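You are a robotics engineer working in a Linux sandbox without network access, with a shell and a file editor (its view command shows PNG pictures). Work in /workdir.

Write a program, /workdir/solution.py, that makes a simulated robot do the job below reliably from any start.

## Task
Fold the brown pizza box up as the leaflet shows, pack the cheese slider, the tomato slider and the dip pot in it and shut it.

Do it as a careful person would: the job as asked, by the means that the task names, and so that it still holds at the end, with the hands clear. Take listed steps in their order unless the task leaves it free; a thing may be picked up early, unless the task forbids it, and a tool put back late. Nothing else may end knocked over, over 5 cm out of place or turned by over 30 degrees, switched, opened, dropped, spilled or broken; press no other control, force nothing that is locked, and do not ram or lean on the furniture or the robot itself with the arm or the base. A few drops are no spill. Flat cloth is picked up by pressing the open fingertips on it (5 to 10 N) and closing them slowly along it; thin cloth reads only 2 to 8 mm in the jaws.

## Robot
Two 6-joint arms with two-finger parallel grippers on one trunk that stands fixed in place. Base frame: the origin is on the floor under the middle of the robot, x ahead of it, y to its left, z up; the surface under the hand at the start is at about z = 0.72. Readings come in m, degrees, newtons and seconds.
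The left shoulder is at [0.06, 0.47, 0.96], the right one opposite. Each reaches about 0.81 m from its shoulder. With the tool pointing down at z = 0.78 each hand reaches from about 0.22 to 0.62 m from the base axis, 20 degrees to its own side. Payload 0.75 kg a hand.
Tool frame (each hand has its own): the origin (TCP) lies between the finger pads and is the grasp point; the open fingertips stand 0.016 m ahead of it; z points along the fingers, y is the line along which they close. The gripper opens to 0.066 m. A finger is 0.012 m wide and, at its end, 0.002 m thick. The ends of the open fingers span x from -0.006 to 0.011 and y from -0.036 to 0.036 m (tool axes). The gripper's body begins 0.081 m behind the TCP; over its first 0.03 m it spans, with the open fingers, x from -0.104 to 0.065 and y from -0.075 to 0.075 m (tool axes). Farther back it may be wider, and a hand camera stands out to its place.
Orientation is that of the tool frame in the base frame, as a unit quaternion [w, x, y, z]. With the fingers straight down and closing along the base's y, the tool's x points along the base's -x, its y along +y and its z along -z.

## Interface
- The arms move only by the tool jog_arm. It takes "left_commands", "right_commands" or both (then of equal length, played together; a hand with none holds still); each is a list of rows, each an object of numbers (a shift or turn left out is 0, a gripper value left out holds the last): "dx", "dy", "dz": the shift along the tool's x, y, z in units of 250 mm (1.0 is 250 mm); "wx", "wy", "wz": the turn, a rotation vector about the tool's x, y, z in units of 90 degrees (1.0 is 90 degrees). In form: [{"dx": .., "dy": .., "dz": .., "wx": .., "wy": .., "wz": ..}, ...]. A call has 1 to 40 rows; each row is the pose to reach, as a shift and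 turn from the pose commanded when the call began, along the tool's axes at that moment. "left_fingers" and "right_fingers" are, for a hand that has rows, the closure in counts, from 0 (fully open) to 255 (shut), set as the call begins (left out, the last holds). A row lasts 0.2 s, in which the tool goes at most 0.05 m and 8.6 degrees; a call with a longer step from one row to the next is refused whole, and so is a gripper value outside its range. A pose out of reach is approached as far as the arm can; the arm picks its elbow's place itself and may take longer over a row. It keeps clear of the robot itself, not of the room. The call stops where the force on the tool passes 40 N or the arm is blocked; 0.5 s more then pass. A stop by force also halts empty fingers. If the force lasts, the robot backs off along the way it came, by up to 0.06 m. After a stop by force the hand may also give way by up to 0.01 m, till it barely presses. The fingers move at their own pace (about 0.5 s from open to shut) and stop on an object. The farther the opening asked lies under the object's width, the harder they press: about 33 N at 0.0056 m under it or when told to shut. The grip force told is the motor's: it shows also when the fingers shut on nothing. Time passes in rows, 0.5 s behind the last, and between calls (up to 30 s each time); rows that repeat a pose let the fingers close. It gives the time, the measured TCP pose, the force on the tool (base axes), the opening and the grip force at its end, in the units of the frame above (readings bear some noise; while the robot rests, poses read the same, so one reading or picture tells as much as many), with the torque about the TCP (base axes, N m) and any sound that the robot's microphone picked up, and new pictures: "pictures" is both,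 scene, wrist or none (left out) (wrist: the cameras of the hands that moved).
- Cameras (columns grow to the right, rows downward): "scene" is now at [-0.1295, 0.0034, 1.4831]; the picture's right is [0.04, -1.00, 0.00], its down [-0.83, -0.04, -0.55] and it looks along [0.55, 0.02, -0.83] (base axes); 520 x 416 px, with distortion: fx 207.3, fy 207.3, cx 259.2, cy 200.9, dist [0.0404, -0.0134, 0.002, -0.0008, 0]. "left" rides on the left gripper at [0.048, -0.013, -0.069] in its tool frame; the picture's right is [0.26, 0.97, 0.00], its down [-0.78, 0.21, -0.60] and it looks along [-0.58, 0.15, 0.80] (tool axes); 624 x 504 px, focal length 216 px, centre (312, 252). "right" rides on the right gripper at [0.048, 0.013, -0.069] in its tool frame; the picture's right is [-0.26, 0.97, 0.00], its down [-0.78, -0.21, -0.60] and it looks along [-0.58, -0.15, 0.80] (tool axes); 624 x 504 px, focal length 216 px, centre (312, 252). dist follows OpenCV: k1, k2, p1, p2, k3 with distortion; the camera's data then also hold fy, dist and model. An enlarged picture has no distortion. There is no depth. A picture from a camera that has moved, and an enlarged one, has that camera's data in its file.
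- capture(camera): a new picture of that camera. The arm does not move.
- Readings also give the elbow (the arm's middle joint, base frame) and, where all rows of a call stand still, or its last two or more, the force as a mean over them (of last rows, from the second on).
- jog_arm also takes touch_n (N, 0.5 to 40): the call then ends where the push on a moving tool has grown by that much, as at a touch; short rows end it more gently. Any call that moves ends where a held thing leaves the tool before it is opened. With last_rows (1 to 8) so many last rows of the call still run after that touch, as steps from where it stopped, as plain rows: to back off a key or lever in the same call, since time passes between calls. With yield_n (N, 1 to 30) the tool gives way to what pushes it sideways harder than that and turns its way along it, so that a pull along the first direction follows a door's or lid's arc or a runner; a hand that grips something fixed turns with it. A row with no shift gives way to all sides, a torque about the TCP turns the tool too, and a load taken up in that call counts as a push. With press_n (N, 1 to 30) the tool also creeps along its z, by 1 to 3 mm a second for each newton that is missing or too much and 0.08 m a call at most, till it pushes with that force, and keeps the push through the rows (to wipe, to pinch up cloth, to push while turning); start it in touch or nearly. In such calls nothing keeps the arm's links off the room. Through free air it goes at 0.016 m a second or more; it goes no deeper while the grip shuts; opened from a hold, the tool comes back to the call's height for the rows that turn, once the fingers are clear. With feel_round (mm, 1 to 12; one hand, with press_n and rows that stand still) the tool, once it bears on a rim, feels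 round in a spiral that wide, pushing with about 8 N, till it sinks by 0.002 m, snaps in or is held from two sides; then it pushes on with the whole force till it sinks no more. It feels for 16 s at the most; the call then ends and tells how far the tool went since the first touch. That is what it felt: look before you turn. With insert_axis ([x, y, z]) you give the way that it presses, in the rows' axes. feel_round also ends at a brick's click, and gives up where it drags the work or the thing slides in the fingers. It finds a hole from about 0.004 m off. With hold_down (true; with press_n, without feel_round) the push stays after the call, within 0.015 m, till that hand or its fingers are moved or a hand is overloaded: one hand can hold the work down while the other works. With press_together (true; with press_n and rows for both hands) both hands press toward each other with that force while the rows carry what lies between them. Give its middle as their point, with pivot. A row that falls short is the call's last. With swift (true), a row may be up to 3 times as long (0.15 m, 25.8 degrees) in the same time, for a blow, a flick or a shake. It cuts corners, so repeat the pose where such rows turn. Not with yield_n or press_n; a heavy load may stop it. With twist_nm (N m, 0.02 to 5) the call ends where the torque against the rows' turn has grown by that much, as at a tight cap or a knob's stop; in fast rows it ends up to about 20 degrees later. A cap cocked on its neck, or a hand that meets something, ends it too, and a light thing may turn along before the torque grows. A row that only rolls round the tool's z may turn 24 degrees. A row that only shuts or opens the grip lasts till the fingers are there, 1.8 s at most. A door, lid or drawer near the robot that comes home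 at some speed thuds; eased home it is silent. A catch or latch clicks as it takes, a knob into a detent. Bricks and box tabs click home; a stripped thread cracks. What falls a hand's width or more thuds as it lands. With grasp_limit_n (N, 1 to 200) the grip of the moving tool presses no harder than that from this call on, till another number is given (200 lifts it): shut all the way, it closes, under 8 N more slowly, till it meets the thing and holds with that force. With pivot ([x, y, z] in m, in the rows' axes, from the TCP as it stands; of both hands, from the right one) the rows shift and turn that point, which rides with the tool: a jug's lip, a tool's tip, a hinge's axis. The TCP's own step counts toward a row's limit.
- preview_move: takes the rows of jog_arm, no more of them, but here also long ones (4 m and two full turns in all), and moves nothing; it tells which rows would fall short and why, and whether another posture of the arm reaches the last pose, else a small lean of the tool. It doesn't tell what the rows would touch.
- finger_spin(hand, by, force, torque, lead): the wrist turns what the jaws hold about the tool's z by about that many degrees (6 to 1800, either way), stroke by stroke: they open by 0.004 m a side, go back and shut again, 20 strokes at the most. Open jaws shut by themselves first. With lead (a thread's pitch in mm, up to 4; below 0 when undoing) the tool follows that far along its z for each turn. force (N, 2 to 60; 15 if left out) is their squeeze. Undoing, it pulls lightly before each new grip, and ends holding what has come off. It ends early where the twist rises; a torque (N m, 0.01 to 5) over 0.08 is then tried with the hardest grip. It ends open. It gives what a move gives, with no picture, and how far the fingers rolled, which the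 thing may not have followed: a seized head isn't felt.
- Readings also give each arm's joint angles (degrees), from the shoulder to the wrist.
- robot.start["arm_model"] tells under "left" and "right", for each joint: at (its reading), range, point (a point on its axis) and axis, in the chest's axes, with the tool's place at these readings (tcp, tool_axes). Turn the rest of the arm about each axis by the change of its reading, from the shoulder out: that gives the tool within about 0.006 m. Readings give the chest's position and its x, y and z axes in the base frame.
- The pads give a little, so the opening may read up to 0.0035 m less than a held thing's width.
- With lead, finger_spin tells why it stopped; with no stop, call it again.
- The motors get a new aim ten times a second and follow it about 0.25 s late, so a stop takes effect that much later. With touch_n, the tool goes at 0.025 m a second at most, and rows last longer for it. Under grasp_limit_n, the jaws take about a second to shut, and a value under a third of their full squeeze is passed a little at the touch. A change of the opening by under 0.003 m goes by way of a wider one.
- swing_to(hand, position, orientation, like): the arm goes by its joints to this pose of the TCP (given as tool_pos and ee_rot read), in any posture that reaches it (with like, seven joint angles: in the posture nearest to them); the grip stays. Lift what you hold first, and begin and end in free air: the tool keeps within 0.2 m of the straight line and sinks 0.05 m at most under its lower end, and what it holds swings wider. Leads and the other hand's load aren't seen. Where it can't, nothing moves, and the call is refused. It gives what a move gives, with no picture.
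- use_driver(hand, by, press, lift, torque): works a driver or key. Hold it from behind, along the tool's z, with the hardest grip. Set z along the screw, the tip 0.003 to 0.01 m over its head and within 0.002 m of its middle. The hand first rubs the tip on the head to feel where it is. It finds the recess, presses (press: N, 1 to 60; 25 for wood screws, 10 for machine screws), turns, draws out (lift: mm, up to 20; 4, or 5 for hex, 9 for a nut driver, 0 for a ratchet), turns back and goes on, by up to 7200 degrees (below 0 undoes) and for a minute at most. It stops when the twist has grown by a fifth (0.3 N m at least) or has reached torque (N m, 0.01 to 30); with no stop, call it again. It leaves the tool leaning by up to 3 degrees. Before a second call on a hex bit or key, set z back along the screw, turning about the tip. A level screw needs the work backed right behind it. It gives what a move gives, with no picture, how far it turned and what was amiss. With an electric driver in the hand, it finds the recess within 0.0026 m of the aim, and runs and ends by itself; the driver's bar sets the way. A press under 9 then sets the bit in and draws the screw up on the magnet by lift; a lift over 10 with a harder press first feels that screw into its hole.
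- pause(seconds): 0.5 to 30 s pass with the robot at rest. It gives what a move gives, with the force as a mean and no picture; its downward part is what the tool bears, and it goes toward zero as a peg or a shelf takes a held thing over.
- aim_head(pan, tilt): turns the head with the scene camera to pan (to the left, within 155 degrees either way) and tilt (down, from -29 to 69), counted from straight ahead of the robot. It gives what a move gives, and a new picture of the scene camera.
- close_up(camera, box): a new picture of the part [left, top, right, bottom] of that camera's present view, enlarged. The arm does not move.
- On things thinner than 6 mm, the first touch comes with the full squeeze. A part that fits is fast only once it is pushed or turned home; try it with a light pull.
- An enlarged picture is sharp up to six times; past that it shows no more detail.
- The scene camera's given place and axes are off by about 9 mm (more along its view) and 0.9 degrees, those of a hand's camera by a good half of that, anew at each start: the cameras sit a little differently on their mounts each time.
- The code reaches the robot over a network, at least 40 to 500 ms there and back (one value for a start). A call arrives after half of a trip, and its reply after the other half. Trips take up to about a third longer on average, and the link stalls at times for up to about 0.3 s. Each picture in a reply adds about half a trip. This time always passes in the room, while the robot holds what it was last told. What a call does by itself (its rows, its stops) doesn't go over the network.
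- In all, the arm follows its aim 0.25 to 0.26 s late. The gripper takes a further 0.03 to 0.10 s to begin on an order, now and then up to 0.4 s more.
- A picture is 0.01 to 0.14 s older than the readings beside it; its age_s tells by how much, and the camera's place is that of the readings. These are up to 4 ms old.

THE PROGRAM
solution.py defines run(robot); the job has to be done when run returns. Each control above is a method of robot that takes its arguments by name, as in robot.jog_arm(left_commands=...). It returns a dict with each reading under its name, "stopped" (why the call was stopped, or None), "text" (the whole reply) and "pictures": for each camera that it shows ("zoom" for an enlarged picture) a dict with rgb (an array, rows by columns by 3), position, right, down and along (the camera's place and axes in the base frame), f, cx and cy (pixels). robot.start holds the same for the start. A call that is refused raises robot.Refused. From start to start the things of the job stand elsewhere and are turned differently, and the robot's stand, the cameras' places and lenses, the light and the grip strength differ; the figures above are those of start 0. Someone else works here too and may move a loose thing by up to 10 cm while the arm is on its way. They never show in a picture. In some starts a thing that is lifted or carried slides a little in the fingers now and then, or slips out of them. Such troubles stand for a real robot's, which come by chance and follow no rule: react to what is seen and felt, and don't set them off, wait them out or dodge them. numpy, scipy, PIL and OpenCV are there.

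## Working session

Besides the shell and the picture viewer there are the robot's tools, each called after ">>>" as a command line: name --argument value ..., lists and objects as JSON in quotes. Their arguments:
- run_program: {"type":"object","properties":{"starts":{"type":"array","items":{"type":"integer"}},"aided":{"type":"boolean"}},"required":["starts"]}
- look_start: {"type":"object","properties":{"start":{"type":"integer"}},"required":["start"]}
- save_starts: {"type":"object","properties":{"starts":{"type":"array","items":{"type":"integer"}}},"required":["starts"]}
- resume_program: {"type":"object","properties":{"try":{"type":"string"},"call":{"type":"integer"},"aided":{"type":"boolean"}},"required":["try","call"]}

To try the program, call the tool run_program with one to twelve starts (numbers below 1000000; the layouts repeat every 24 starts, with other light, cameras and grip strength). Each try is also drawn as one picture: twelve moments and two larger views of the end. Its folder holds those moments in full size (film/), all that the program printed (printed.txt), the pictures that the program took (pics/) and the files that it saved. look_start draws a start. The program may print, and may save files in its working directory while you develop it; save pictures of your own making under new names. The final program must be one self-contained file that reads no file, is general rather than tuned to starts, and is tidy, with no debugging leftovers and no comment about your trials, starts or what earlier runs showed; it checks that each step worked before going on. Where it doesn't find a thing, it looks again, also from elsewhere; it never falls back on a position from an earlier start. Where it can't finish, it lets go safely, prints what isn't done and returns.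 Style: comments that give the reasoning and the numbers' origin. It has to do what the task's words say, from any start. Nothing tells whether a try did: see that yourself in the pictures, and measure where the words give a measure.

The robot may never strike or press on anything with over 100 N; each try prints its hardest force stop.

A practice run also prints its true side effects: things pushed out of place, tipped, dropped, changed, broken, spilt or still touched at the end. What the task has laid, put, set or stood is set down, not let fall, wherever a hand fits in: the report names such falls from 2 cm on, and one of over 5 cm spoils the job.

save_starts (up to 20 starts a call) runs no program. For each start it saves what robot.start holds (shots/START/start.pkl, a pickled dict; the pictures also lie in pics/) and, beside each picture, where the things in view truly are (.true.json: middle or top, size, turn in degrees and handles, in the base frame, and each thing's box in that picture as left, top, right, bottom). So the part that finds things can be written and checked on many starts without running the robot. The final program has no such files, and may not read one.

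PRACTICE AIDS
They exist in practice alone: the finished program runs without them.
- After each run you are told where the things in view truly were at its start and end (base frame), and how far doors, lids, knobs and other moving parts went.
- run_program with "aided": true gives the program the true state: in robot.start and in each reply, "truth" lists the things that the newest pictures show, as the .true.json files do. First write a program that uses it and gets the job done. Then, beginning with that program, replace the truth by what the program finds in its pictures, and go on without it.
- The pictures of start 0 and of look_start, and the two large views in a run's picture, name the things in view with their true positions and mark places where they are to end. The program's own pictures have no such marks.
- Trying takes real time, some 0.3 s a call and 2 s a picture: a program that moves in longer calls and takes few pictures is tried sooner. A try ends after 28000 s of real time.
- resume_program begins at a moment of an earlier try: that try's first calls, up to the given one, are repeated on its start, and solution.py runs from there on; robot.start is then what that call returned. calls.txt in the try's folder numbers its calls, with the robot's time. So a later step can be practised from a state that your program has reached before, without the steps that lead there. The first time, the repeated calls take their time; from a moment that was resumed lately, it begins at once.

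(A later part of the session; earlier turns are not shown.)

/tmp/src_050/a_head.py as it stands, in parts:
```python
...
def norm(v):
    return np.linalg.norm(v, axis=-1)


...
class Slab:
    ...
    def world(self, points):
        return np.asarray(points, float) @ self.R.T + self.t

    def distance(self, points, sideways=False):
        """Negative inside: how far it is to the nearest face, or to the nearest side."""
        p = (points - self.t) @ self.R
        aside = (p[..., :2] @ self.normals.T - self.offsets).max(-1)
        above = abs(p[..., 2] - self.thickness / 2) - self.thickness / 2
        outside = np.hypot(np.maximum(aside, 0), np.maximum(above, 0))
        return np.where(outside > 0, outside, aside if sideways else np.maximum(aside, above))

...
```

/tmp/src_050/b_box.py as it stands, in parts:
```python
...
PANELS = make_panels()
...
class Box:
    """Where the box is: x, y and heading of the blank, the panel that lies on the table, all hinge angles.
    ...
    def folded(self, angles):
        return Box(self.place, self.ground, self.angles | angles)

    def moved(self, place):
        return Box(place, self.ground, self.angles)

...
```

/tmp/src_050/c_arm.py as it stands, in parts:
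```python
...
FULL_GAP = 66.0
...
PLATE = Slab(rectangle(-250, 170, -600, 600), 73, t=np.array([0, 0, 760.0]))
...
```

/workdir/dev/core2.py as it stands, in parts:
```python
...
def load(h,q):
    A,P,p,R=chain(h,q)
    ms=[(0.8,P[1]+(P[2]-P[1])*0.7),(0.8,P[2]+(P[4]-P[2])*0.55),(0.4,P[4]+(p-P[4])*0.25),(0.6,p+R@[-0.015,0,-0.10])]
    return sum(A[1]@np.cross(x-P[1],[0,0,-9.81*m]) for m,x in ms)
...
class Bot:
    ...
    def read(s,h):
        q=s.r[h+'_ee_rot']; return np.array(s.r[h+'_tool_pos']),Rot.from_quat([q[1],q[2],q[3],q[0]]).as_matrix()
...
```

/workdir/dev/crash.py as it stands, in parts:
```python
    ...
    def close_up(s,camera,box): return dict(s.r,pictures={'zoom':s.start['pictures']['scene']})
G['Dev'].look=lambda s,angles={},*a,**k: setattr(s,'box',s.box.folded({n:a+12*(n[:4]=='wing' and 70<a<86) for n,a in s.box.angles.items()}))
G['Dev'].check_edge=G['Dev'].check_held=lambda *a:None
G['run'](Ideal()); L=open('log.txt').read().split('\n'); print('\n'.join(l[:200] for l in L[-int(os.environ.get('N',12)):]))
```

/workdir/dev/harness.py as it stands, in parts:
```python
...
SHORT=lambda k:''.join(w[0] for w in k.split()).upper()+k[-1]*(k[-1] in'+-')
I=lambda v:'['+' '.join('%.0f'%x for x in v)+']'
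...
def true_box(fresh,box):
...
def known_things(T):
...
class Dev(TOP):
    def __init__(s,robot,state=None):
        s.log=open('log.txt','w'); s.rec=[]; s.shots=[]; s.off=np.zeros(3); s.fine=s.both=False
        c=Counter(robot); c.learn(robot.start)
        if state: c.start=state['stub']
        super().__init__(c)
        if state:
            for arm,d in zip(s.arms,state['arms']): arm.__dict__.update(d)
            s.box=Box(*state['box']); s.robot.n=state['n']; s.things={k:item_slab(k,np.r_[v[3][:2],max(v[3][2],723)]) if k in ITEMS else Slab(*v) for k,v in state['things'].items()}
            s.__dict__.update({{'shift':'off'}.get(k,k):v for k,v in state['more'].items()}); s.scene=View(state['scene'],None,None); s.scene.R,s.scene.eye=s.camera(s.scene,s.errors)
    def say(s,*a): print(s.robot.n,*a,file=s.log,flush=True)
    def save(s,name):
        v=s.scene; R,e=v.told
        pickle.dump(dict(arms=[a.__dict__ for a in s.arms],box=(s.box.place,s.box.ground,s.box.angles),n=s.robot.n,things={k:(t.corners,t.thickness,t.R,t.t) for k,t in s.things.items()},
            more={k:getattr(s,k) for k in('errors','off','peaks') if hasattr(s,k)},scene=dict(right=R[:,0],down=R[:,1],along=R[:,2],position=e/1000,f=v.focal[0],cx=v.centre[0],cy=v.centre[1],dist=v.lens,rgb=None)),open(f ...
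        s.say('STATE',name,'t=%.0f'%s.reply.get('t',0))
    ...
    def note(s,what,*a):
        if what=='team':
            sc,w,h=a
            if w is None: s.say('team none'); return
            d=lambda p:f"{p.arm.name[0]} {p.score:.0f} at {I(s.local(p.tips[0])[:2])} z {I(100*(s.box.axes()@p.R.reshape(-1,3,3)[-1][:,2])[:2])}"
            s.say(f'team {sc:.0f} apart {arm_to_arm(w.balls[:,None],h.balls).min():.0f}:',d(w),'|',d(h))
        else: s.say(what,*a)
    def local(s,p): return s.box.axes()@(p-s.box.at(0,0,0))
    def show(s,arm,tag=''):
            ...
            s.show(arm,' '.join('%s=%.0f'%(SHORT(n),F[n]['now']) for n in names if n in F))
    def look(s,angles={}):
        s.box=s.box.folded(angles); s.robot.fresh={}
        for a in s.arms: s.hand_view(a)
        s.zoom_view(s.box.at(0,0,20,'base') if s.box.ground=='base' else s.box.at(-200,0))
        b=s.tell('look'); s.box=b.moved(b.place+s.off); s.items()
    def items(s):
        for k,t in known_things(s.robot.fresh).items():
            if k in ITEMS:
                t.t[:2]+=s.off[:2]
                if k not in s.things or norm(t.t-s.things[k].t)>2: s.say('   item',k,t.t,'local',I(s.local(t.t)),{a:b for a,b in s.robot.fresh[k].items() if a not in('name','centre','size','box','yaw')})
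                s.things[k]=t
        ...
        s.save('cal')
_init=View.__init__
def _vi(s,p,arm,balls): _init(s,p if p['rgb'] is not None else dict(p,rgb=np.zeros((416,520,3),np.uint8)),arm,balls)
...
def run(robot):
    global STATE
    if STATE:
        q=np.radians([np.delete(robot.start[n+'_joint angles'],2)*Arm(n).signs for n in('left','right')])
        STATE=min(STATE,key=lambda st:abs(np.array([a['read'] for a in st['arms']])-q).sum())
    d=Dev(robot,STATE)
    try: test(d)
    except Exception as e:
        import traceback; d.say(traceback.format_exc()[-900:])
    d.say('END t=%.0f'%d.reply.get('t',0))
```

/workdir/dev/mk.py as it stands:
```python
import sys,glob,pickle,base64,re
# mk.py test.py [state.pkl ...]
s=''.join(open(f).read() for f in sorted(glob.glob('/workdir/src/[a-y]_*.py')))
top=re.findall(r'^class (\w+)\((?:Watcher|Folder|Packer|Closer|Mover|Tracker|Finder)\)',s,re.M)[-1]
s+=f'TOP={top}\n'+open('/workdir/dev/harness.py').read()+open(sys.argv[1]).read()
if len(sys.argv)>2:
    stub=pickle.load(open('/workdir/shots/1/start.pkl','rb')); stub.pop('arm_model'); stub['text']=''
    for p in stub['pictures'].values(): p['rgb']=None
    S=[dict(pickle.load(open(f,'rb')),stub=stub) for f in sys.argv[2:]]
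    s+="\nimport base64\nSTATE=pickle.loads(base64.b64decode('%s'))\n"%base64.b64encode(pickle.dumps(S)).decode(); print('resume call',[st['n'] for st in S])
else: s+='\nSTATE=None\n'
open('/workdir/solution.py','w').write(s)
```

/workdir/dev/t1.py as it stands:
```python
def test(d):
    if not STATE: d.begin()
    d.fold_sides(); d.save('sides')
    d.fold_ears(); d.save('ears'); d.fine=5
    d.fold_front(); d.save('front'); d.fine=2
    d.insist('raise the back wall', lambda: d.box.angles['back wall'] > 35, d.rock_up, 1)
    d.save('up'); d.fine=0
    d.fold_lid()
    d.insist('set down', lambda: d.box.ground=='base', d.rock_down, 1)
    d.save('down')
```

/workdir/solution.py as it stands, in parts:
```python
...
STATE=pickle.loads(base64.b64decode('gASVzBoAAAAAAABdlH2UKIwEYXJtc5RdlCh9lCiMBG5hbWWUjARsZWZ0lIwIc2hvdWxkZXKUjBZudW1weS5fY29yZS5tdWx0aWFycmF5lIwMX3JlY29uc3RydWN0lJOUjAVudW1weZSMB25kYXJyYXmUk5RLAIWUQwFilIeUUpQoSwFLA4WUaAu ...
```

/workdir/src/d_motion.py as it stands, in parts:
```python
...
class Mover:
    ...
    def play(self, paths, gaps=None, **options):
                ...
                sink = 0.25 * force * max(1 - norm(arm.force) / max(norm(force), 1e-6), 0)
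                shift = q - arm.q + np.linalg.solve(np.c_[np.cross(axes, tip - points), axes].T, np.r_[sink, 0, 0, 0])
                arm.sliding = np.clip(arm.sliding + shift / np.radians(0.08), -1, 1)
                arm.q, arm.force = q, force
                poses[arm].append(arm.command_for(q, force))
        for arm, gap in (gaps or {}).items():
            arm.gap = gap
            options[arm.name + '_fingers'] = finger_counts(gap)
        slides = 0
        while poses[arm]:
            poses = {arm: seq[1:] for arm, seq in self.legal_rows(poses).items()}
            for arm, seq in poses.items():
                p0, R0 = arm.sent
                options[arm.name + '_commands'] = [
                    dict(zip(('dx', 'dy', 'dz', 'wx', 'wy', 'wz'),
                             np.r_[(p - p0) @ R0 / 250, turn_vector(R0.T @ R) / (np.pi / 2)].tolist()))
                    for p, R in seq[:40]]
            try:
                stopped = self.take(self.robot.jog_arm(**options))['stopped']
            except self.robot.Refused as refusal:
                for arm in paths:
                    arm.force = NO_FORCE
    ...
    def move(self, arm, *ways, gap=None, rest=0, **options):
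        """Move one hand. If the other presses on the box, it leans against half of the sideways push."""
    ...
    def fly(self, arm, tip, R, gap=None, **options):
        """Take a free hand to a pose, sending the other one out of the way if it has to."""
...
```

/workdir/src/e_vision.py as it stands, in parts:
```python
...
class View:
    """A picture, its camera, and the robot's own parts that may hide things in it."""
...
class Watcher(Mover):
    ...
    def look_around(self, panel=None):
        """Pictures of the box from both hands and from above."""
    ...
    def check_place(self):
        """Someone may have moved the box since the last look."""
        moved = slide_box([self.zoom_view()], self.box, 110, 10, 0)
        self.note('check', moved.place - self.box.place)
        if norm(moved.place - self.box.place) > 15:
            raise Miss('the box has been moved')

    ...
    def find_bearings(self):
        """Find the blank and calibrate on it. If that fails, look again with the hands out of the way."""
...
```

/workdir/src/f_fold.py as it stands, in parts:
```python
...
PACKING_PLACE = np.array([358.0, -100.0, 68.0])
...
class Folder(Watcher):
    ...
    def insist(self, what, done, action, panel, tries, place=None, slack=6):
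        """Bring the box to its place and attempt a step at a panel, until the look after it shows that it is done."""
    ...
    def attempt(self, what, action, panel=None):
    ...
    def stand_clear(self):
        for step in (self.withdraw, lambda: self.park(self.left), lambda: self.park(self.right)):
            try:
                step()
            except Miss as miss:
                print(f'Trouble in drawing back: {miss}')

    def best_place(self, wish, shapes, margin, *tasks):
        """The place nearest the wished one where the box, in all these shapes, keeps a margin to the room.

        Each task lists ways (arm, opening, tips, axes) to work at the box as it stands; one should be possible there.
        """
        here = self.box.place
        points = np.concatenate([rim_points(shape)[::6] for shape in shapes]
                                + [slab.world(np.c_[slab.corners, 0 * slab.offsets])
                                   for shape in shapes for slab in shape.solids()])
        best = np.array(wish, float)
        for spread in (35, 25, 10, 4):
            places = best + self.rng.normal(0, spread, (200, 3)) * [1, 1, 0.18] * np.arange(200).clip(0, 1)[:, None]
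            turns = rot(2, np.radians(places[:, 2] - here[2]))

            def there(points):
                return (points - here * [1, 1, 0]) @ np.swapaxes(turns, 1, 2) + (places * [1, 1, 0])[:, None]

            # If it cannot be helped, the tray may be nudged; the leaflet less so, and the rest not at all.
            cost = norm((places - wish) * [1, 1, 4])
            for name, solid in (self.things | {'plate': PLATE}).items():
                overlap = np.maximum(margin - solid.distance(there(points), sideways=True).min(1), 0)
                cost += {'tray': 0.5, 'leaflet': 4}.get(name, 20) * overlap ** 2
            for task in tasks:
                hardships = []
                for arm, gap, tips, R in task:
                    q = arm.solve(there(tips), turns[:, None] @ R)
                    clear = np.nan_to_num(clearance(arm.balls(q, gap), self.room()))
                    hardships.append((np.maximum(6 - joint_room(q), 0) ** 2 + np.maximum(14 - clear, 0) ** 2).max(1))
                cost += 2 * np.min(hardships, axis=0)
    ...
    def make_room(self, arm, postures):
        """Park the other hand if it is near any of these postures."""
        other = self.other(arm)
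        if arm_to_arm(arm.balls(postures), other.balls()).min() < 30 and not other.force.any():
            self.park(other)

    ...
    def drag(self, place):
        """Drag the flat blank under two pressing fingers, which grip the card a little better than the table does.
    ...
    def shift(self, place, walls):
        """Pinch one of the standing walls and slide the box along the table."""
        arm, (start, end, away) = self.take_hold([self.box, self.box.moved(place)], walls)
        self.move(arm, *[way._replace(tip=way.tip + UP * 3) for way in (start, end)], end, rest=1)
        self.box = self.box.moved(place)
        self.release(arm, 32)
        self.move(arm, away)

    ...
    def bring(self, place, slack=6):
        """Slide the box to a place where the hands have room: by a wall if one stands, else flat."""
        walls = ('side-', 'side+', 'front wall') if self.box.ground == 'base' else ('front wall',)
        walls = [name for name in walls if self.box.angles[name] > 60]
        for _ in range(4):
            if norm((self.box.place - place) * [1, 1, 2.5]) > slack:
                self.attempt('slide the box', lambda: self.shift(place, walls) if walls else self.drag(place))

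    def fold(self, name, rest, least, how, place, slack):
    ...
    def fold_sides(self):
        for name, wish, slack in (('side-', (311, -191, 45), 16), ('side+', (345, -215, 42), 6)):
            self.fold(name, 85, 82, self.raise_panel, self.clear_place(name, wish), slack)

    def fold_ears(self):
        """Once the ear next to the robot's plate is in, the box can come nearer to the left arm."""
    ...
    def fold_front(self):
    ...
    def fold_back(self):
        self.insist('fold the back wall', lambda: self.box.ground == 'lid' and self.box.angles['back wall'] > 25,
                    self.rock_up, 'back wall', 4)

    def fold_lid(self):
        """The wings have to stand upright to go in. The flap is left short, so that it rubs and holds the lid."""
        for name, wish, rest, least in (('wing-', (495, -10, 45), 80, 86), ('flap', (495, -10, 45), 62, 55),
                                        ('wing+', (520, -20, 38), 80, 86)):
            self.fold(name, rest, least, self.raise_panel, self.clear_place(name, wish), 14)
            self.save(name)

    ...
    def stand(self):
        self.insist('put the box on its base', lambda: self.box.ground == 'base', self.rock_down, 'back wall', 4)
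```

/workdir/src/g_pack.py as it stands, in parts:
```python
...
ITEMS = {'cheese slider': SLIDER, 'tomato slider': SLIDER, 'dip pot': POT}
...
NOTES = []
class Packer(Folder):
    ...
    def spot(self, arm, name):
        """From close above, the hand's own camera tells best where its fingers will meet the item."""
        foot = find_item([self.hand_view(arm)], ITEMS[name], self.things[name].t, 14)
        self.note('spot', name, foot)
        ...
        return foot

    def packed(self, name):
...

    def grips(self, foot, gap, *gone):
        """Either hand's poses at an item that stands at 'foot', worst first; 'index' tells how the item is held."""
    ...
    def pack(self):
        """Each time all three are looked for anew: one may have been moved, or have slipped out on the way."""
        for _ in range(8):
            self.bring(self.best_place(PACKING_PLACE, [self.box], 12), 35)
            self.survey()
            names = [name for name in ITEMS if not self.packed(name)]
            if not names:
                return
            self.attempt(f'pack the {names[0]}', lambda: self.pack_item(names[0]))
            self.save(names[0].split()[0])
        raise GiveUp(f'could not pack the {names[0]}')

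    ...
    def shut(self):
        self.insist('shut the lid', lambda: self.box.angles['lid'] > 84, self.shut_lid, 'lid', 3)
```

```bash
cd /workdir && export OMP_NUM_THREADS=1 && python3 - <<'E'
def rep(a,b):
    global s
    assert s.count(a)>=1,a
    s=s.replace(a,b)
p='src/g_pack.py'; s=open(p).read()
rep('''        for _ in range(8):
            self.bring(self.best_place(PACKING_PLACE, [self.box], 12), 35)
            self.survey()
            names = [name for name in ITEMS if not self.packed(name)]
            if not names:
                return
''','''        for _ in range(8):
            self.survey()
            if self.bring(self.best_place(PACKING_PLACE, [self.box], 12), 35):
                self.survey()
            names = [name for name in ITEMS if not self.packed(name)]
            if not names:
                return
''')
rep('''        self.insist('shut the lid', lambda: self.box.angles['lid'] > 84, self.shut_lid, 'lid', 3)''',
'''        self.insist('shut the lid', lambda: self.box.angles['lid'] > 84, self.shut_lid, 'lid', 3,
                    self.best_place(PACKING_PLACE, [self.box], 12), 45)''')
open(p,'w').write(s)
p='src/f_fold.py'; s=open(p).read()
rep('''            for name, solid in (self.things | {'plate': PLATE}).items():
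''','''            for name, solid in outside.items():
''')
rep('''        best = np.array(wish, float)
''','''        outside = {name: solid for name, solid in (self.things | {'plate': PLATE}).items()
                   if name == 'tray' or self.box.slabs['base'].distance(solid.t) > 5}
        best = np.array(wish, float)
''')
rep('''        for _ in range(4):
            if norm((self.box.place - place) * [1, 1, 2.5]) > slack:
                self.attempt('slide the box', lambda: self.shift(place, walls) if walls else self.drag(place))
''','''        slides = 0
        while slides < 4 and norm((self.box.place - place) * [1, 1, 2.5]) > slack:
            self.attempt('slide the box', lambda: self.shift(place, walls) if walls else self.drag(place))
            slides += 1
        return slides
''')
open(p,'w').write(s)

p='dev/harness.py'; s=open(p).read()
a=s.index("    def look(s,angles={}):"); b=s.index("_init=View.__init__")
s=s[:a]+'''    def look_around(s,panel=None):
        s.robot.fresh={}; return super().look_around(panel)
    def look(s,panel=None,before=None):
        try: super().look(panel,before)
        except GiveUp:
            if not s.rescue: raise
            s.say('BAD gave up')
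        if s.rescue and s.bad: s.box=s.bad
    def judge(s,box,shares):
        F=s.robot.fresh; s.bad=None; al=lambda b:' '.join(f"{SHORT(k)}={a:.0f}" for k,a in b.angles.items() if abs(a)>3 and k!='inner wall')
        if not F: s.say('   L',np.round(shares,2).tolist(),box.place,box.ground[0],al(box)); return
        T,dz=true_box(F,box)
        if dz and dz>8:
            T2,dz2=true_box(F,Box(box.place,'lid' if box.ground=='base' else 'base',box.angles))
            if dz2<dz: T,dz=T2,dz2
        d=box.place-T.place-s.off; top=lambda b:b.angles['wall top']+b.angles['inner wall']
        e={SHORT(k):box.angles[k]-T.angles[k] for k in PANELS if k not in('wall top','inner wall') and k in F}; e['top']=(top(box)-top(T))/2
        if norm(d*[1,1,3])>9 or max(map(abs,e.values()))>9 or (T.ground!=box.ground and T.angles['back wall']>5): s.bad=T.moved(T.place+s.off)
        s.say('   L'+' BAD'*bool(s.bad),np.round(shares,2).tolist(),I(T.place+s.off),T.ground[0]+(f' dz {dz:.0f}' if dz and dz>3 else ''),' '.join(f"{SHORT(k)}={t['now']:.0f}" for k,t in sorted(F.items()) if abs(t.get('now',0))>2 and abs(t['now']-s.told.get(k,0))>2),'| err',d,' '.join(f'{k}{v:+.0f}' for k,v in e.items() if abs(v)>2.5))
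        s.told.update({k:t['now'] for k,t in F.items() if 'now' in t and abs(t['now']-s.told.get(k,0))>2})
    def item_error(s,name,foot):
        t=s.robot.known.get(name); return I(foot[:2]-np.array(t['centre'][:2])*1000-s.off[:2]) if t and foot is not None else foot
    def survey(s):
        NOTES.clear(); super().survey(); t=s.robot.known.get('order tray'); r=s.things['tray']
        s.say('   survey',[s.item_error(k,s.things[k].t) for k in ITEMS],[I(s.local(s.things[k].t)[:2]) for k in ITEMS if s.packed(k)],NOTES[::3],'red',np.round(s.red,2).tolist(),'tray',t and (I(r.t[:2]-np.array(t['centre'][:2])*1000-s.off[:2]),round((np.degrees(np.arctan2(r.R[1,0],r.R[0,0]))-t['yaw']+90)%180-90))); NOTES.clear()
    def begin(s):
        s.find_bearings(); b,_=true_box(s.robot.known,s.box); s.off=(s.box.place-b.place)*bool(s.robot.known)
        L=s.things['leaflet']; t=s.robot.known.get('pizza box leaflet')
        s.say('cal',I(s.box.place),'off truth',s.off,'leaflet',t and I(L.world([0,0,60])-np.array(t['centre'])*1000),'offsets',I(np.degrees(s.left.offsets)),I(np.degrees(s.right.offsets)))
        s.survey(); s.save('cal')
'''+s[b:]
rep('''        else: s.say(what,*a)
''','''        elif what=='look': s.judge(*a)
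        elif what=='check':
            if norm(a[0])>9: s.say('   check',a[0])
        elif what=='survey': s.red=a[1]
        elif what=='spot': s.say('   spot',a[0],s.item_error(*a),NOTES[:]); NOTES.clear()
        else: s.say(what,*a)
''')
rep("s.fine=s.both=False","s.fine=s.both=s.rescue=False; s.told={}")
rep("s.say('END t=%.0f'%d" if False else "d.say('END t=%.0f'%d.reply.get('t',0))","d.say('END t=%.0f cpu %.0f'%(d.reply.get('t',0),time.process_time()))")
open(p,'w').write(s)
open('dev/t4.py','w').write('''def test(d):
    d.begin(); d.look(); d.check_place()
    for name in ITEMS:
        plan=max(d.grips(d.things[name].t,FULL_GAP,name),key=lambda p:p.score)
        d.make_room(plan.arm,plan.q); d.fly(plan.arm,plan.tips[1],plan.R,FULL_GAP); d.move(plan.arm,rest=1); d.spot(plan.arm,name)
''')
p='dev/crash.py'; s=open(p).read()
a=s.index("G['Dev'].look="); b=s.index("G['Dev'].check_edge")
s=s[:a]+'''import json,glob
def truths(n):
    T={}
    for f in glob.glob(f'/workdir/shots/{n}/pics/*.true.json'):
        for t in json.load(open(f))['things']: T.setdefault(t['name'],t)
    return T
D=G['Dev']; n0=int(sys.argv[1]) if len(sys.argv)>1 else 1
D.locate=lambda s,views,box,panel,reach:(box.folded({n:a+12*(n[:4]=='wing' and 70<a<86) for n,a in box.angles.items()}),0.9)
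fit0=D.fit; D.fit=lambda s,views,box,*a,**k:(box,s.errors,0.9)
G['find_leaflet']=lambda *a:known_things(truths(n0))['leaflet']; G['slide_box']=lambda v,b,*a:b
def survey(s):
    if 'dip pot' not in s.things: s.things.update(known_things(truths(n0)))
D.survey=survey; D.spot=lambda s,arm,name:s.things[name].t
tabs=D.press_tabs
def press_tabs(s): tabs(s); s.heard+='click'
D.press_tabs=press_tabs
'''+s[b:]
open(p,'w').write(s)
open('dev/t1.py','w').write('''def test(d):
    d.rescue=True
    if not STATE: d.begin()
    else: d.look()
    A=lambda k:d.box.angles[k]
    if A('front wall')<80:
        if A('back ear+')<30: d.fold_sides(); d.save('sides')
        if A('front wall')<8: d.fold_ears(); d.save('ears')
        d.fold_front(); d.save('front')
    if A('wing+')<80 or d.box.ground=='lid':
        d.fold_back(); d.save('up')
        d.fold_lid(); d.stand(); d.save('down')
    d.pack(); d.shut(); d.stand_clear()
''')
E
python3 dev/mk.py dev/t1.py && time N=200 python3 dev/crash.py 7 | cut -c1-150 | grep -v "^[0-9]*   [a-zA-Z ]*[+-]* [lr] tip" | tail -70
```

```text
113    L [0.9] [ 367.  -215.2   42.2] b S+=85 S-=85
113 STATE sides t=245
113 hold 31 right
127    L [0.9] [ 385.5 -208.5   43.7] b S+=85 S-=85
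127 team 70 apart 55: r 19 at [-129 101] z [10 -9] | l 21 at [178 82] z [4 -37]
145    L [0.9] [ 385.5 -208.5   43.7] b S+=85 BE+=87 S-=85
145 hold 30 right
158    L [0.9] [ 317.5 -160.6   46.6] b S+=85 BE+=87 S-=85
158 team 82 apart 32: l 22 at [131 101] z [-28 -18] | r 30 at [-0 -40] z [10 10]
177    L [0.9] [ 317.5 -160.6   46.6] b S+=85 FE+=87 BE+=87 S-=85
177 team 85 apart 37: r 24 at [132 -101] z [-37 21] | l 31 at [165 82] z [-6 -15]
195    L [0.9] [ 317.5 -160.6   46.6] b S+=85 FE+=87 BE+=87 S-=85 FE-=87
195 team 91 apart 153: r 31 at [-127 -100] z [-0 5] | l 30 at [165 82] z [3 -10]
213    L [0.9] [ 317.5 -160.6   46.6] b S+=85 FE+=87 BE+=87 S-=85 FE-=87 BE-=87
213 STATE ears t=512
213 hold 31 right
226    L [0.9] [ 313.7 -177.1   47.8] b S+=85 FE+=87 BE+=87 S-=85 FE-=87 BE-=87
226 team 70 apart 31: l 18 at [193 82] z [-24 -25] | r 22 at [-58 62] z [-19 25]
243    L [0.9] [ 313.7 -177.1   47.8] b FW=47 WT=8 S+=85 FE+=87 BE+=87 S-=85 FE-=87 BE-=87
243 STATE strip t=581
243 team 81 apart 32: l 23 at [196 50] z [-7 -34] | r 27 at [-45 20] z [10 13]
271    L [0.9] [ 313.7 -177.1   47.8] b FW=90 WT=90 S+=85 FE+=87 BE+=87 S-=85 FE-=87 BE-=87
282    L [0.9] [ 313.7 -177.1   47.8] b FW=90 WT=90 S+=85 FE+=87 BE+=87 S-=85 FE-=87 BE-=87
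282 STATE front t=645
282 hold 29 right
289   ('back wall', 'lid', 'back ear+', 'side+', 'side-', 'front wall', 'inner wall') r tip [-133 -15 176] err [-3 -6 -2] ff [0 0 0] F [0 -0 0] gap 2.
298    L [0.9, 0.9, 0.9, 0.9] [500. -20.  45.] l FW=90 WT=90 BW=36 S+=85 FE+=87 BE+=87 S-=85 FE-=87 BE-=87
298 STATE up t=691
298 team 83 apart 94: r 28 at [-216 -124] z [25 24] | l 25 at [-196 63] z [5 -58]
320    L [0.9] [500. -20.  45.] l FW=90 WT=90 BW=36 S+=85 FE+=87 BE+=87 S-=85 FE-=87 BE-=87 W-=92
320 STATE wing- t=752
320 team 39 apart 82: r 17 at [-356 -32] z [24 30] | l -8 at [-165 -12] z [-3 -59]
342    L [0.9] [500. -20.  45.] l FW=90 WT=90 BW=36 F=62 S+=85 FE+=87 BE+=87 S-=85 FE-=87 BE-=87 W-=92
342 STATE flap t=811
342 hold 31 right
356    L [0.9] [520. -20.  38.] l FW=90 WT=90 BW=36 F=62 S+=85 FE+=87 BE+=87 S-=85 FE-=87 BE-=87 W-=92
356 team 74 apart 28: l 17 at [-216 125] z [-24 -29] | r 28 at [-236 -8] z [15 41]
378    L [0.9] [520. -20.  38.] l FW=90 WT=90 BW=36 F=62 S+=85 FE+=87 BE+=87 W+=92 S-=85 FE-=87 BE-=87 W-=92
378 STATE wing+ t=889
378 down [(array([520., -20.,  38.]), 15), (array([503.8, -28. ,  41. ]), 20), (array([479.5, -40. ,  45.5]), 22), (array([448.2, -56.7,  51.4]), 14),
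378 hold 28 right
391    L [0.9, 0.9, 0.9, 0.9] [360.5 -99.7  68.3] b FW=90 WT=90 BW=36 F=62 S+=85 FE+=87 BE+=87 W+=92 S-=85 FE-=87 BE-=87 W-=92
391 STATE down t=916
391 worth 173
391 carry cheese slider left 24 21 lean 10.499999999999991 slot [38. 25. 30.]
408    L [0.9] [360.5 -99.7  68.3] b FW=90 WT=90 BW=36 F=62 S+=85 FE+=87 BE+=87 W+=92 S-=85 FE-=87 BE-=87 W-=92
408 STATE cheese t=947
408 worth 171
408 carry tomato slider left 23 17 lean 31.500000000000007 slot [-42.  -0.  30.]
425    L [0.9] [360.5 -99.7  68.3] b FW=90 WT=90 BW=36 F=62 S+=85 FE+=87 BE+=87 W+=92 S-=85 FE-=87 BE-=87 W-=92
425 STATE tomato t=977
425 worth 176
425 carry dip pot right 20 23 lean 17.5 slot [ 18. -50.  30.]
443    L [0.9] [360.5 -99.7  68.3] b FW=90 WT=90 BW=36 F=62 S+=85 FE+=87 BE+=87 W+=92 S-=85 FE-=87 BE-=87 W-=92
443 STATE dip t=1008
443 team 70 apart 59: r 24 at [-240 -30] z [-17 5] | l 16 at [90 86] z [-9 -59]
452   ('back wall', 'lid', 'flap', 'wing+', 'wing-') r tip [70 -27 154] err [4 3 2] ff [1 -0 -1] F [0 -0 0] gap 66.0 grip 0.1
453   ('back wall', 'lid', 'flap', 'wing+', 'wing-') r tip [62 -33 137] err [1 -3 6] ff [1 -0 -1] F [0 -0 0] gap 66.0 grip 0.1
454   ('back wall', 'lid', 'flap', 'wing+', 'wing-') r tip [50 -34 109] err [-3 -4 -3] ff [-0 -0 -1] F [0 -0 0] gap 66.0 grip 0.1
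455   ('back wall', 'lid', 'flap', 'wing+', 'wing-') r tip [46 -32 103] err [-2 -2 0] ff [-2 0 -1] F [0 -0 0] gap 62.1 grip 0.1
456   ('back wall', 'lid', 'flap', 'wing+', 'wing-') r tip [39 -33 98] err [-5 -3 -0] ff [-4 -0 -1] F [0 -0 0] gap 57.1 grip 0.1
457   ('back wall', 'lid', 'flap', 'wing+', 'wing-') r tip [35 -34 96] err [-7 -4 -0] ff [-5 -0 -1] F [0 -0 0] gap 52.1 grip 0.1
458   ('back wall', 'lid', 'flap', 'wing+', 'wing-') r tip [41 -32 83] err [-6 -2 -4] ff [-6 0 -1] F [0 -0 0] gap 52.9 grip 0.1
459   ('back wall', 'lid', 'flap', 'wing+', 'wing-') r tip [44 -43 87] err [-6 -13 9] ff [-6 0 -1] F [0 -0 0] gap 53.9 grip 0.1
460   ('back wall', 'lid', 'flap', 'wing+', 'wing-') r tip [52 -33 90] err [3 -3 12] ff [0 0 -1] F [0 -0 0] gap 66.0 grip 0.1
462   ('back wall', 'lid', 'flap', 'wing+', 'wing-') r tip [53 -32 48] err [-7 -2 -10] ff [0 0 -10] F [0 -0 0] gap 66.0 grip 0.1
464   ('back wall', 'lid', 'flap', 'wing+', 'wing-') r tip [65 -35 128] err [5 -5 18] ff [0 0 0] F [0 -0 0] gap 66.0 grip 0.1
469    L [0.9] [360.5 -99.7  68.3] b FW=90 WT=90 BW=90 L=90 F=90 S+=85 FE+=87 BE+=87 W+=92 S-=85 FE-=87 BE-=87 W-=92
471 END t=1086 cpu 59

real	0m59.593s
user	0m56.859s
sys	0m2.476s
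```

```bash
cd /workdir && export OMP_NUM_THREADS=1 && python3 dev/mk.py dev/t4.py && N=20 python3 dev/crash.py 7 | cut -c1-150 | tail
```

```text
40 calibration 0.9
40 cal [344 -236 51] off truth [0. 0. 0.] leaflet None offsets [0 0 0 0 0 0] [0 0 0 0 0 0]
40 STATE cal t=80
45    L [0.9] [ 344. -236.   51.] b 
52 END t=98 cpu 4
```

>>> run_program --starts '[17,0,3,7,8,9,13,19,22,23,10,18]' --aided true

```text
start 17: the program ran to its end; ended at 106 s after 55 calls; force stops 0; side effects: none; picture: runs/051_start17/film.png
truly, at the start (base frame, m): brown pizza box middle [0.284, -0.236, 0.721], turned 104.0 degrees; cheese slider middle [0.489, 0.07, 0.745], turned -109.0 degrees; brown pizza box inside top [0.282, -0.236, 0.723], turned 104.0 degrees; tomato slider middle [0.572, 0.041, 0.745], turned -69.0 degrees; dip pot middle [0.406, 0.098, 0.738], turned -109.0 degrees; brown pizza box left front ear middle [0.427, -0.329, 0.721], turned to -0.0 degrees (shut 90.0, open 0.0); brown pizza box front wall middle [0.4, -0.208, 0.721], turned to -0.0 degrees (shut 90.0, open 0.0); brown pizza box wall top middle [0.43, -0.201, 0.721], turned to -0.0 degrees (shut 90.0, open 0.0); brown pizza box left side middle [0.313, -0.357, 0.721], turned to 0.0 degrees (shut 90.0, open 0.0); brown pizza box inner wall middle [0.459, -0.194, 0.721], turned to -0.0 degrees (shut 90.0, open 0.0); pizza box leaflet middle [0.473, -0.544, 0.853], turned -132.0 degrees; order tray middle [0.489, 0.07, 0.724], turned -109.0 degrees; brown pizza box right front ear middle [0.369, -0.088, 0.721], turned to -0.0 degrees (shut 90.0, open 0.0); brown pizza box left back ear middle [0.199, -0.384, 0.721], turned to 0.0 degrees (shut 90.0, open 0.0); brown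 pizza box right side middle [0.255, -0.115, 0.721], turned to 0.0 degrees (shut 90.0, open 0.0); yellow t-shirt middle [0.675, -0.29, 0.764], its own corners (two of the hem, then the upper outer ends) [[0.614, -0.362, 0.723], [0.669, -0.269, 0.722], [0.708, -0.438, 0.732], [0.584, -0.296, 0.721]], the middle of its top edge [0.775, -0.235, 0.724], 12% lying open
truly, at the end (base frame, m): brown pizza box middle [0.284, -0.236, 0.721], turned 104.0 degrees; cheese slider middle [0.489, 0.07, 0.745], turned -109.0 degrees; brown pizza box inside top [0.282, -0.236, 0.723], turned 104.0 degrees; tomato slider middle [0.572, 0.041, 0.745], turned -69.0 degrees; dip pot middle [0.406, 0.098, 0.738], turned -109.0 degrees; order tray middle [0.489, 0.07, 0.724], turned -109.0 degrees; brown pizza box right front ear middle [0.369, -0.088, 0.721], turned to -0.0 degrees (shut 90.0, open 0.0); brown pizza box left side middle [0.313, -0.357, 0.721], turned to 0.0 degrees (shut 90.0, open 0.0); brown pizza box right side middle [0.255, -0.115, 0.721], turned to 0.0 degrees (shut 90.0, open 0.0); brown pizza box left front ear middle [0.427, -0.329, 0.721], turned to -0.0 degrees (shut 90.0, open 0.0); brown pizza box left back ear middle [0.199, -0.384, 0.721], turned to 0.0 degrees (shut 90.0, open 0.0); brown pizza box inner wall middle [0.459, -0.194, 0.721], turned to -0.0 degrees (shut 90.0, open 0.0); pizza box leaflet middle [0.473, -0.544, 0.853], turned -132.0 degrees; brown pizza box wall top middle [0.43, -0.201, 0.721], turned to -0.0 degrees (shut 90.0, open 0.0); brown pizza box front wall middle [0.4, -0.208, 0.721], turned to -0.0 degrees (shut 90.0, open 0.0); brown pizza box back wall middle [0.168, -0.264, 0.721], turned to -0.0 degrees (shut 90.0, open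 0.0)
truly, parts that move: brown pizza box left front ear turns from 90 (shut) to 0 (open) degrees: -0 at the start, -0 to -0 on the way, -0 at the end; brown pizza box front wall turns from 90 (shut) to 0 (open) degrees: -0 at the start, -0 to -0 on the way, -0 at the end; brown pizza box wall top turns from 90 (shut) to 0 (open) degrees: -0 at the start, -0 to -0 on the way, -0 at the end; brown pizza box left side turns from 90 (shut) to 0 (open) degrees: 0 at the start, 0 to 0 on the way, 0 at the end; brown pizza box inner wall turns from 90 (shut) to 0 (open) degrees: -0 at the start, -0 to -0 on the way, -0 at the end; brown pizza box right front ear turns from 90 (shut) to 0 (open) degrees: -0 at the start, -0 to -0 on the way, -0 at the end; brown pizza box left back ear turns from 90 (shut) to 0 (open) degrees: 0 at the start, 0 to 0 on the way, 0 at the end; brown pizza box right side turns from 90 (shut) to 0 (open) degrees: 0 at the start, 0 to 0 on the way, 0 at the end

start 0: the program ran to its end; ended at 120 s after 55 calls; force stops 0; side effects: none; picture: runs/051_start0/film.png
truly, at the start (base frame, m): brown pizza box middle [0.306, -0.245, 0.721], turned 142.0 degrees; cheese slider middle [0.562, -0.011, 0.745], turned 36.0 degrees; brown pizza box inside top [0.305, -0.247, 0.723], turned 142.0 degrees; tomato slider middle [0.51, 0.06, 0.745], turned 76.0 degrees; dip pot middle [0.615, -0.082, 0.738], turned 36.0 degrees; brown pizza box right front ear middle [0.282, -0.076, 0.721], turned to -0.0 degrees (shut 90.0, open 0.0); brown pizza box left side middle [0.404, -0.322, 0.721], turned to 0.0 degrees (shut 90.0, open 0.0); brown pizza box inner wall middle [0.418, -0.104, 0.721], turned to -0.0 degrees (shut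 90.0, open 0.0); brown pizza box wall top middle [0.399, -0.128, 0.721], turned to -0.0 degrees (shut 90.0, open 0.0); brown pizza box back wall middle [0.232, -0.339, 0.721], turned to -0.0 degrees (shut 90.0, open 0.0); brown pizza box left back ear middle [0.331, -0.415, 0.721], turned to 0.0 degrees (shut 90.0, open 0.0); brown pizza box front wall middle [0.38, -0.152, 0.721], turned to -0.0 degrees (shut 90.0, open 0.0); brown pizza box left front ear middle [0.476, -0.23, 0.721], turned to -0.0 degrees (shut 90.0, open 0.0); order tray middle [0.562, -0.011, 0.724], turned 36.0 degrees; pizza box leaflet middle [0.441, -0.536, 0.853], turned -138.0 degrees; brown pizza box right side middle [0.209, -0.169, 0.721], turned to 0.0 degrees (shut 90.0, open 0.0)
truly, at the end (base frame, m): brown pizza box middle [0.306, -0.245, 0.721], turned 142.0 degrees; cheese slider middle [0.562, -0.011, 0.745], turned 36.0 degrees; brown pizza box inside top [0.305, -0.247, 0.723], turned 142.0 degrees; tomato slider middle [0.51, 0.06, 0.745], turned 76.0 degrees; dip pot middle [0.615, -0.082, 0.738], turned 36.0 degrees; order tray middle [0.562, -0.011, 0.724], turned 36.0 degrees; brown pizza box inner wall middle [0.418, -0.104, 0.721], turned to -0.0 degrees (shut 90.0, open 0.0); yellow t-shirt middle [0.675, -0.29, 0.764], its own corners (two of the hem, then the upper outer ends) [[0.614, -0.362, 0.723], [0.669, -0.269, 0.722], [0.709, -0.438, 0.732], [0.584, -0.296, 0.721]], the middle of its top edge [0.775, -0.235, 0.724], 12% lying open; brown pizza box left front ear middle [0.476, -0.23, 0.721], turned to -0.0 degrees (shut 90.0, open 0.0); red t-shirt middle [0.834, -0.131, 0.764], its own corners (two of the hem, then the upper outer ends) [[0.773, -0.203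, 0.723], [0.828, -0.11, 0.722], [0.868, -0.279, 0.732], [0.743, -0.137, 0.721]], the middle of its top edge [0.934, -0.076, 0.724], 12% lying open; brown pizza box wall top middle [0.399, -0.128, 0.721], turned to -0.0 degrees (shut 90.0, open 0.0); brown pizza box front wall middle [0.38, -0.152, 0.721], turned to -0.0 degrees (shut 90.0, open 0.0); brown pizza box right front ear middle [0.282, -0.076, 0.721], turned to -0.0 degrees (shut 90.0, open 0.0); brown pizza box left side middle [0.404, -0.322, 0.721], turned to 0.0 degrees (shut 90.0, open 0.0); brown pizza box right side middle [0.209, -0.169, 0.721], turned to 0.0 degrees (shut 90.0, open 0.0); brown pizza box left back ear middle [0.331, -0.415, 0.721], turned to 0.0 degrees (shut 90.0, open 0.0)
truly, parts that move: brown pizza box right front ear turns from 90 (shut) to 0 (open) degrees: -0 at the start, -0 to -0 on the way, -0 at the end; brown pizza box left side turns from 90 (shut) to 0 (open) degrees: 0 at the start, 0 to 0 on the way, 0 at the end; brown pizza box inner wall turns from 90 (shut) to 0 (open) degrees: -0 at the start, -0 to -0 on the way, -0 at the end; brown pizza box wall top turns from 90 (shut) to 0 (open) degrees: -0 at the start, -0 to -0 on the way, -0 at the end; brown pizza box back wall turns from 90 (shut) to 0 (open) degrees: -0 at the start, -0 to -0 on the way, -0 at the end; brown pizza box left back ear turns from 90 (shut) to 0 (open) degrees: 0 at the start, 0 to 0 on the way, 0 at the end; brown pizza box front wall turns from 90 (shut) to 0 (open) degrees: -0 at the start, -0 to -0 on the way, -0 at the end; brown pizza box left front ear turns from 90 (shut) to 0 (open) degrees: -0 at the start, -0 to -0 on the way, -0 at the end

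start 3: the program ran to its end; ended at 109 s after 55 calls; force stops 0; side effects: none; picture: runs/051_start3/film.png
truly, at the start (base frame, m): brown pizza box middle [0.334, -0.15, 0.721], turned 110.0 degrees; cheese slider middle [0.598, 0.176, 0.745], turned 77.0 degrees; brown pizza box inside top [0.332, -0.151, 0.723], turned 110.0 degrees; tomato slider middle [0.513, 0.196, 0.745], turned 117.0 degrees; dip pot middle [0.684, 0.155, 0.738], turned 77.0 degrees; brown pizza box right front ear middle [0.403, 0.006, 0.721], turned to -0.0 degrees (shut 90.0, open 0.0); brown pizza box right side middle [0.292, -0.034, 0.721], turned to 0.0 degrees (shut 90.0, open 0.0); brown pizza box back wall middle [0.222, -0.191, 0.721], turned to -0.0 degrees (shut 90.0, open 0.0); brown pizza box front wall middle [0.446, -0.11, 0.721], turned to -0.0 degrees (shut 90.0, open 0.0); brown pizza box left side middle [0.376, -0.267, 0.721], turned to 0.0 degrees (shut 90.0, open 0.0); brown pizza box right back ear middle [0.181, -0.073, 0.721], turned to 0.0 degrees (shut 90.0, open 0.0); brown pizza box wall top middle [0.475, -0.1, 0.721], turned to -0.0 degrees (shut 90.0, open 0.0); brown pizza box left back ear middle [0.265, -0.307, 0.721], turned to 0.0 degrees (shut 90.0, open 0.0); brown pizza box left front ear middle [0.486, -0.228, 0.721], turned to -0.0 degrees (shut 90.0, open 0.0); brown pizza box inner wall middle [0.504, -0.09, 0.721], turned to -0.0 degrees (shut 90.0, open 0.0); order tray middle [0.598, 0.176, 0.724], turned 77.0 degrees
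truly, at the end (base frame, m): brown pizza box middle [0.334, -0.15, 0.721], turned 110.0 degrees; cheese slider middle [0.598, 0.176, 0.745], turned 77.0 degrees; brown pizza box inside top [0.332, -0.151, 0.723], turned 110.0 degrees; tomato slider middle [0.513, 0.196, 0.745], turned 117.0 degrees; dip pot middle [0.684, 0.155, 0.738], turned 77.0 degrees; order tray middle [0.598, 0.176, 0.724], turned 77.0 degrees; pizza box leaflet middle [0.508, -0.47, 0.853], turned -134.0 degrees; brown pizza box left side middle [0.376, -0.267, 0.721], turned to 0.0 degrees (shut 90.0, open 0.0); brown pizza box left front ear middle [0.486, -0.228, 0.721], turned to -0.0 degrees (shut 90.0, open 0.0); brown pizza box left back ear middle [0.265, -0.307, 0.721], turned to 0.0 degrees (shut 90.0, open 0.0); brown pizza box front wall middle [0.446, -0.11, 0.721], turned to -0.0 degrees (shut 90.0, open 0.0); brown pizza box wall top middle [0.475, -0.1, 0.721], turned to -0.0 degrees (shut 90.0, open 0.0); brown pizza box inner wall middle [0.504, -0.09, 0.721], turned to -0.0 degrees (shut 90.0, open 0.0); red t-shirt middle [0.904, -0.061, 0.764], its own corners (two of the hem, then the upper outer ends) [[0.844, -0.132, 0.723], [0.899, -0.039, 0.722], [0.938, -0.208, 0.732], [0.814, -0.066, 0.721]], the middle of its top edge [1.004, -0.005, 0.724], 12% lying open; brown pizza box back wall middle [0.222, -0.191, 0.721], turned to -0.0 degrees (shut 90.0, open 0.0); brown pizza box right front ear middle [0.403, 0.006, 0.721], turned to -0.0 degrees (shut 90.0, open 0.0)
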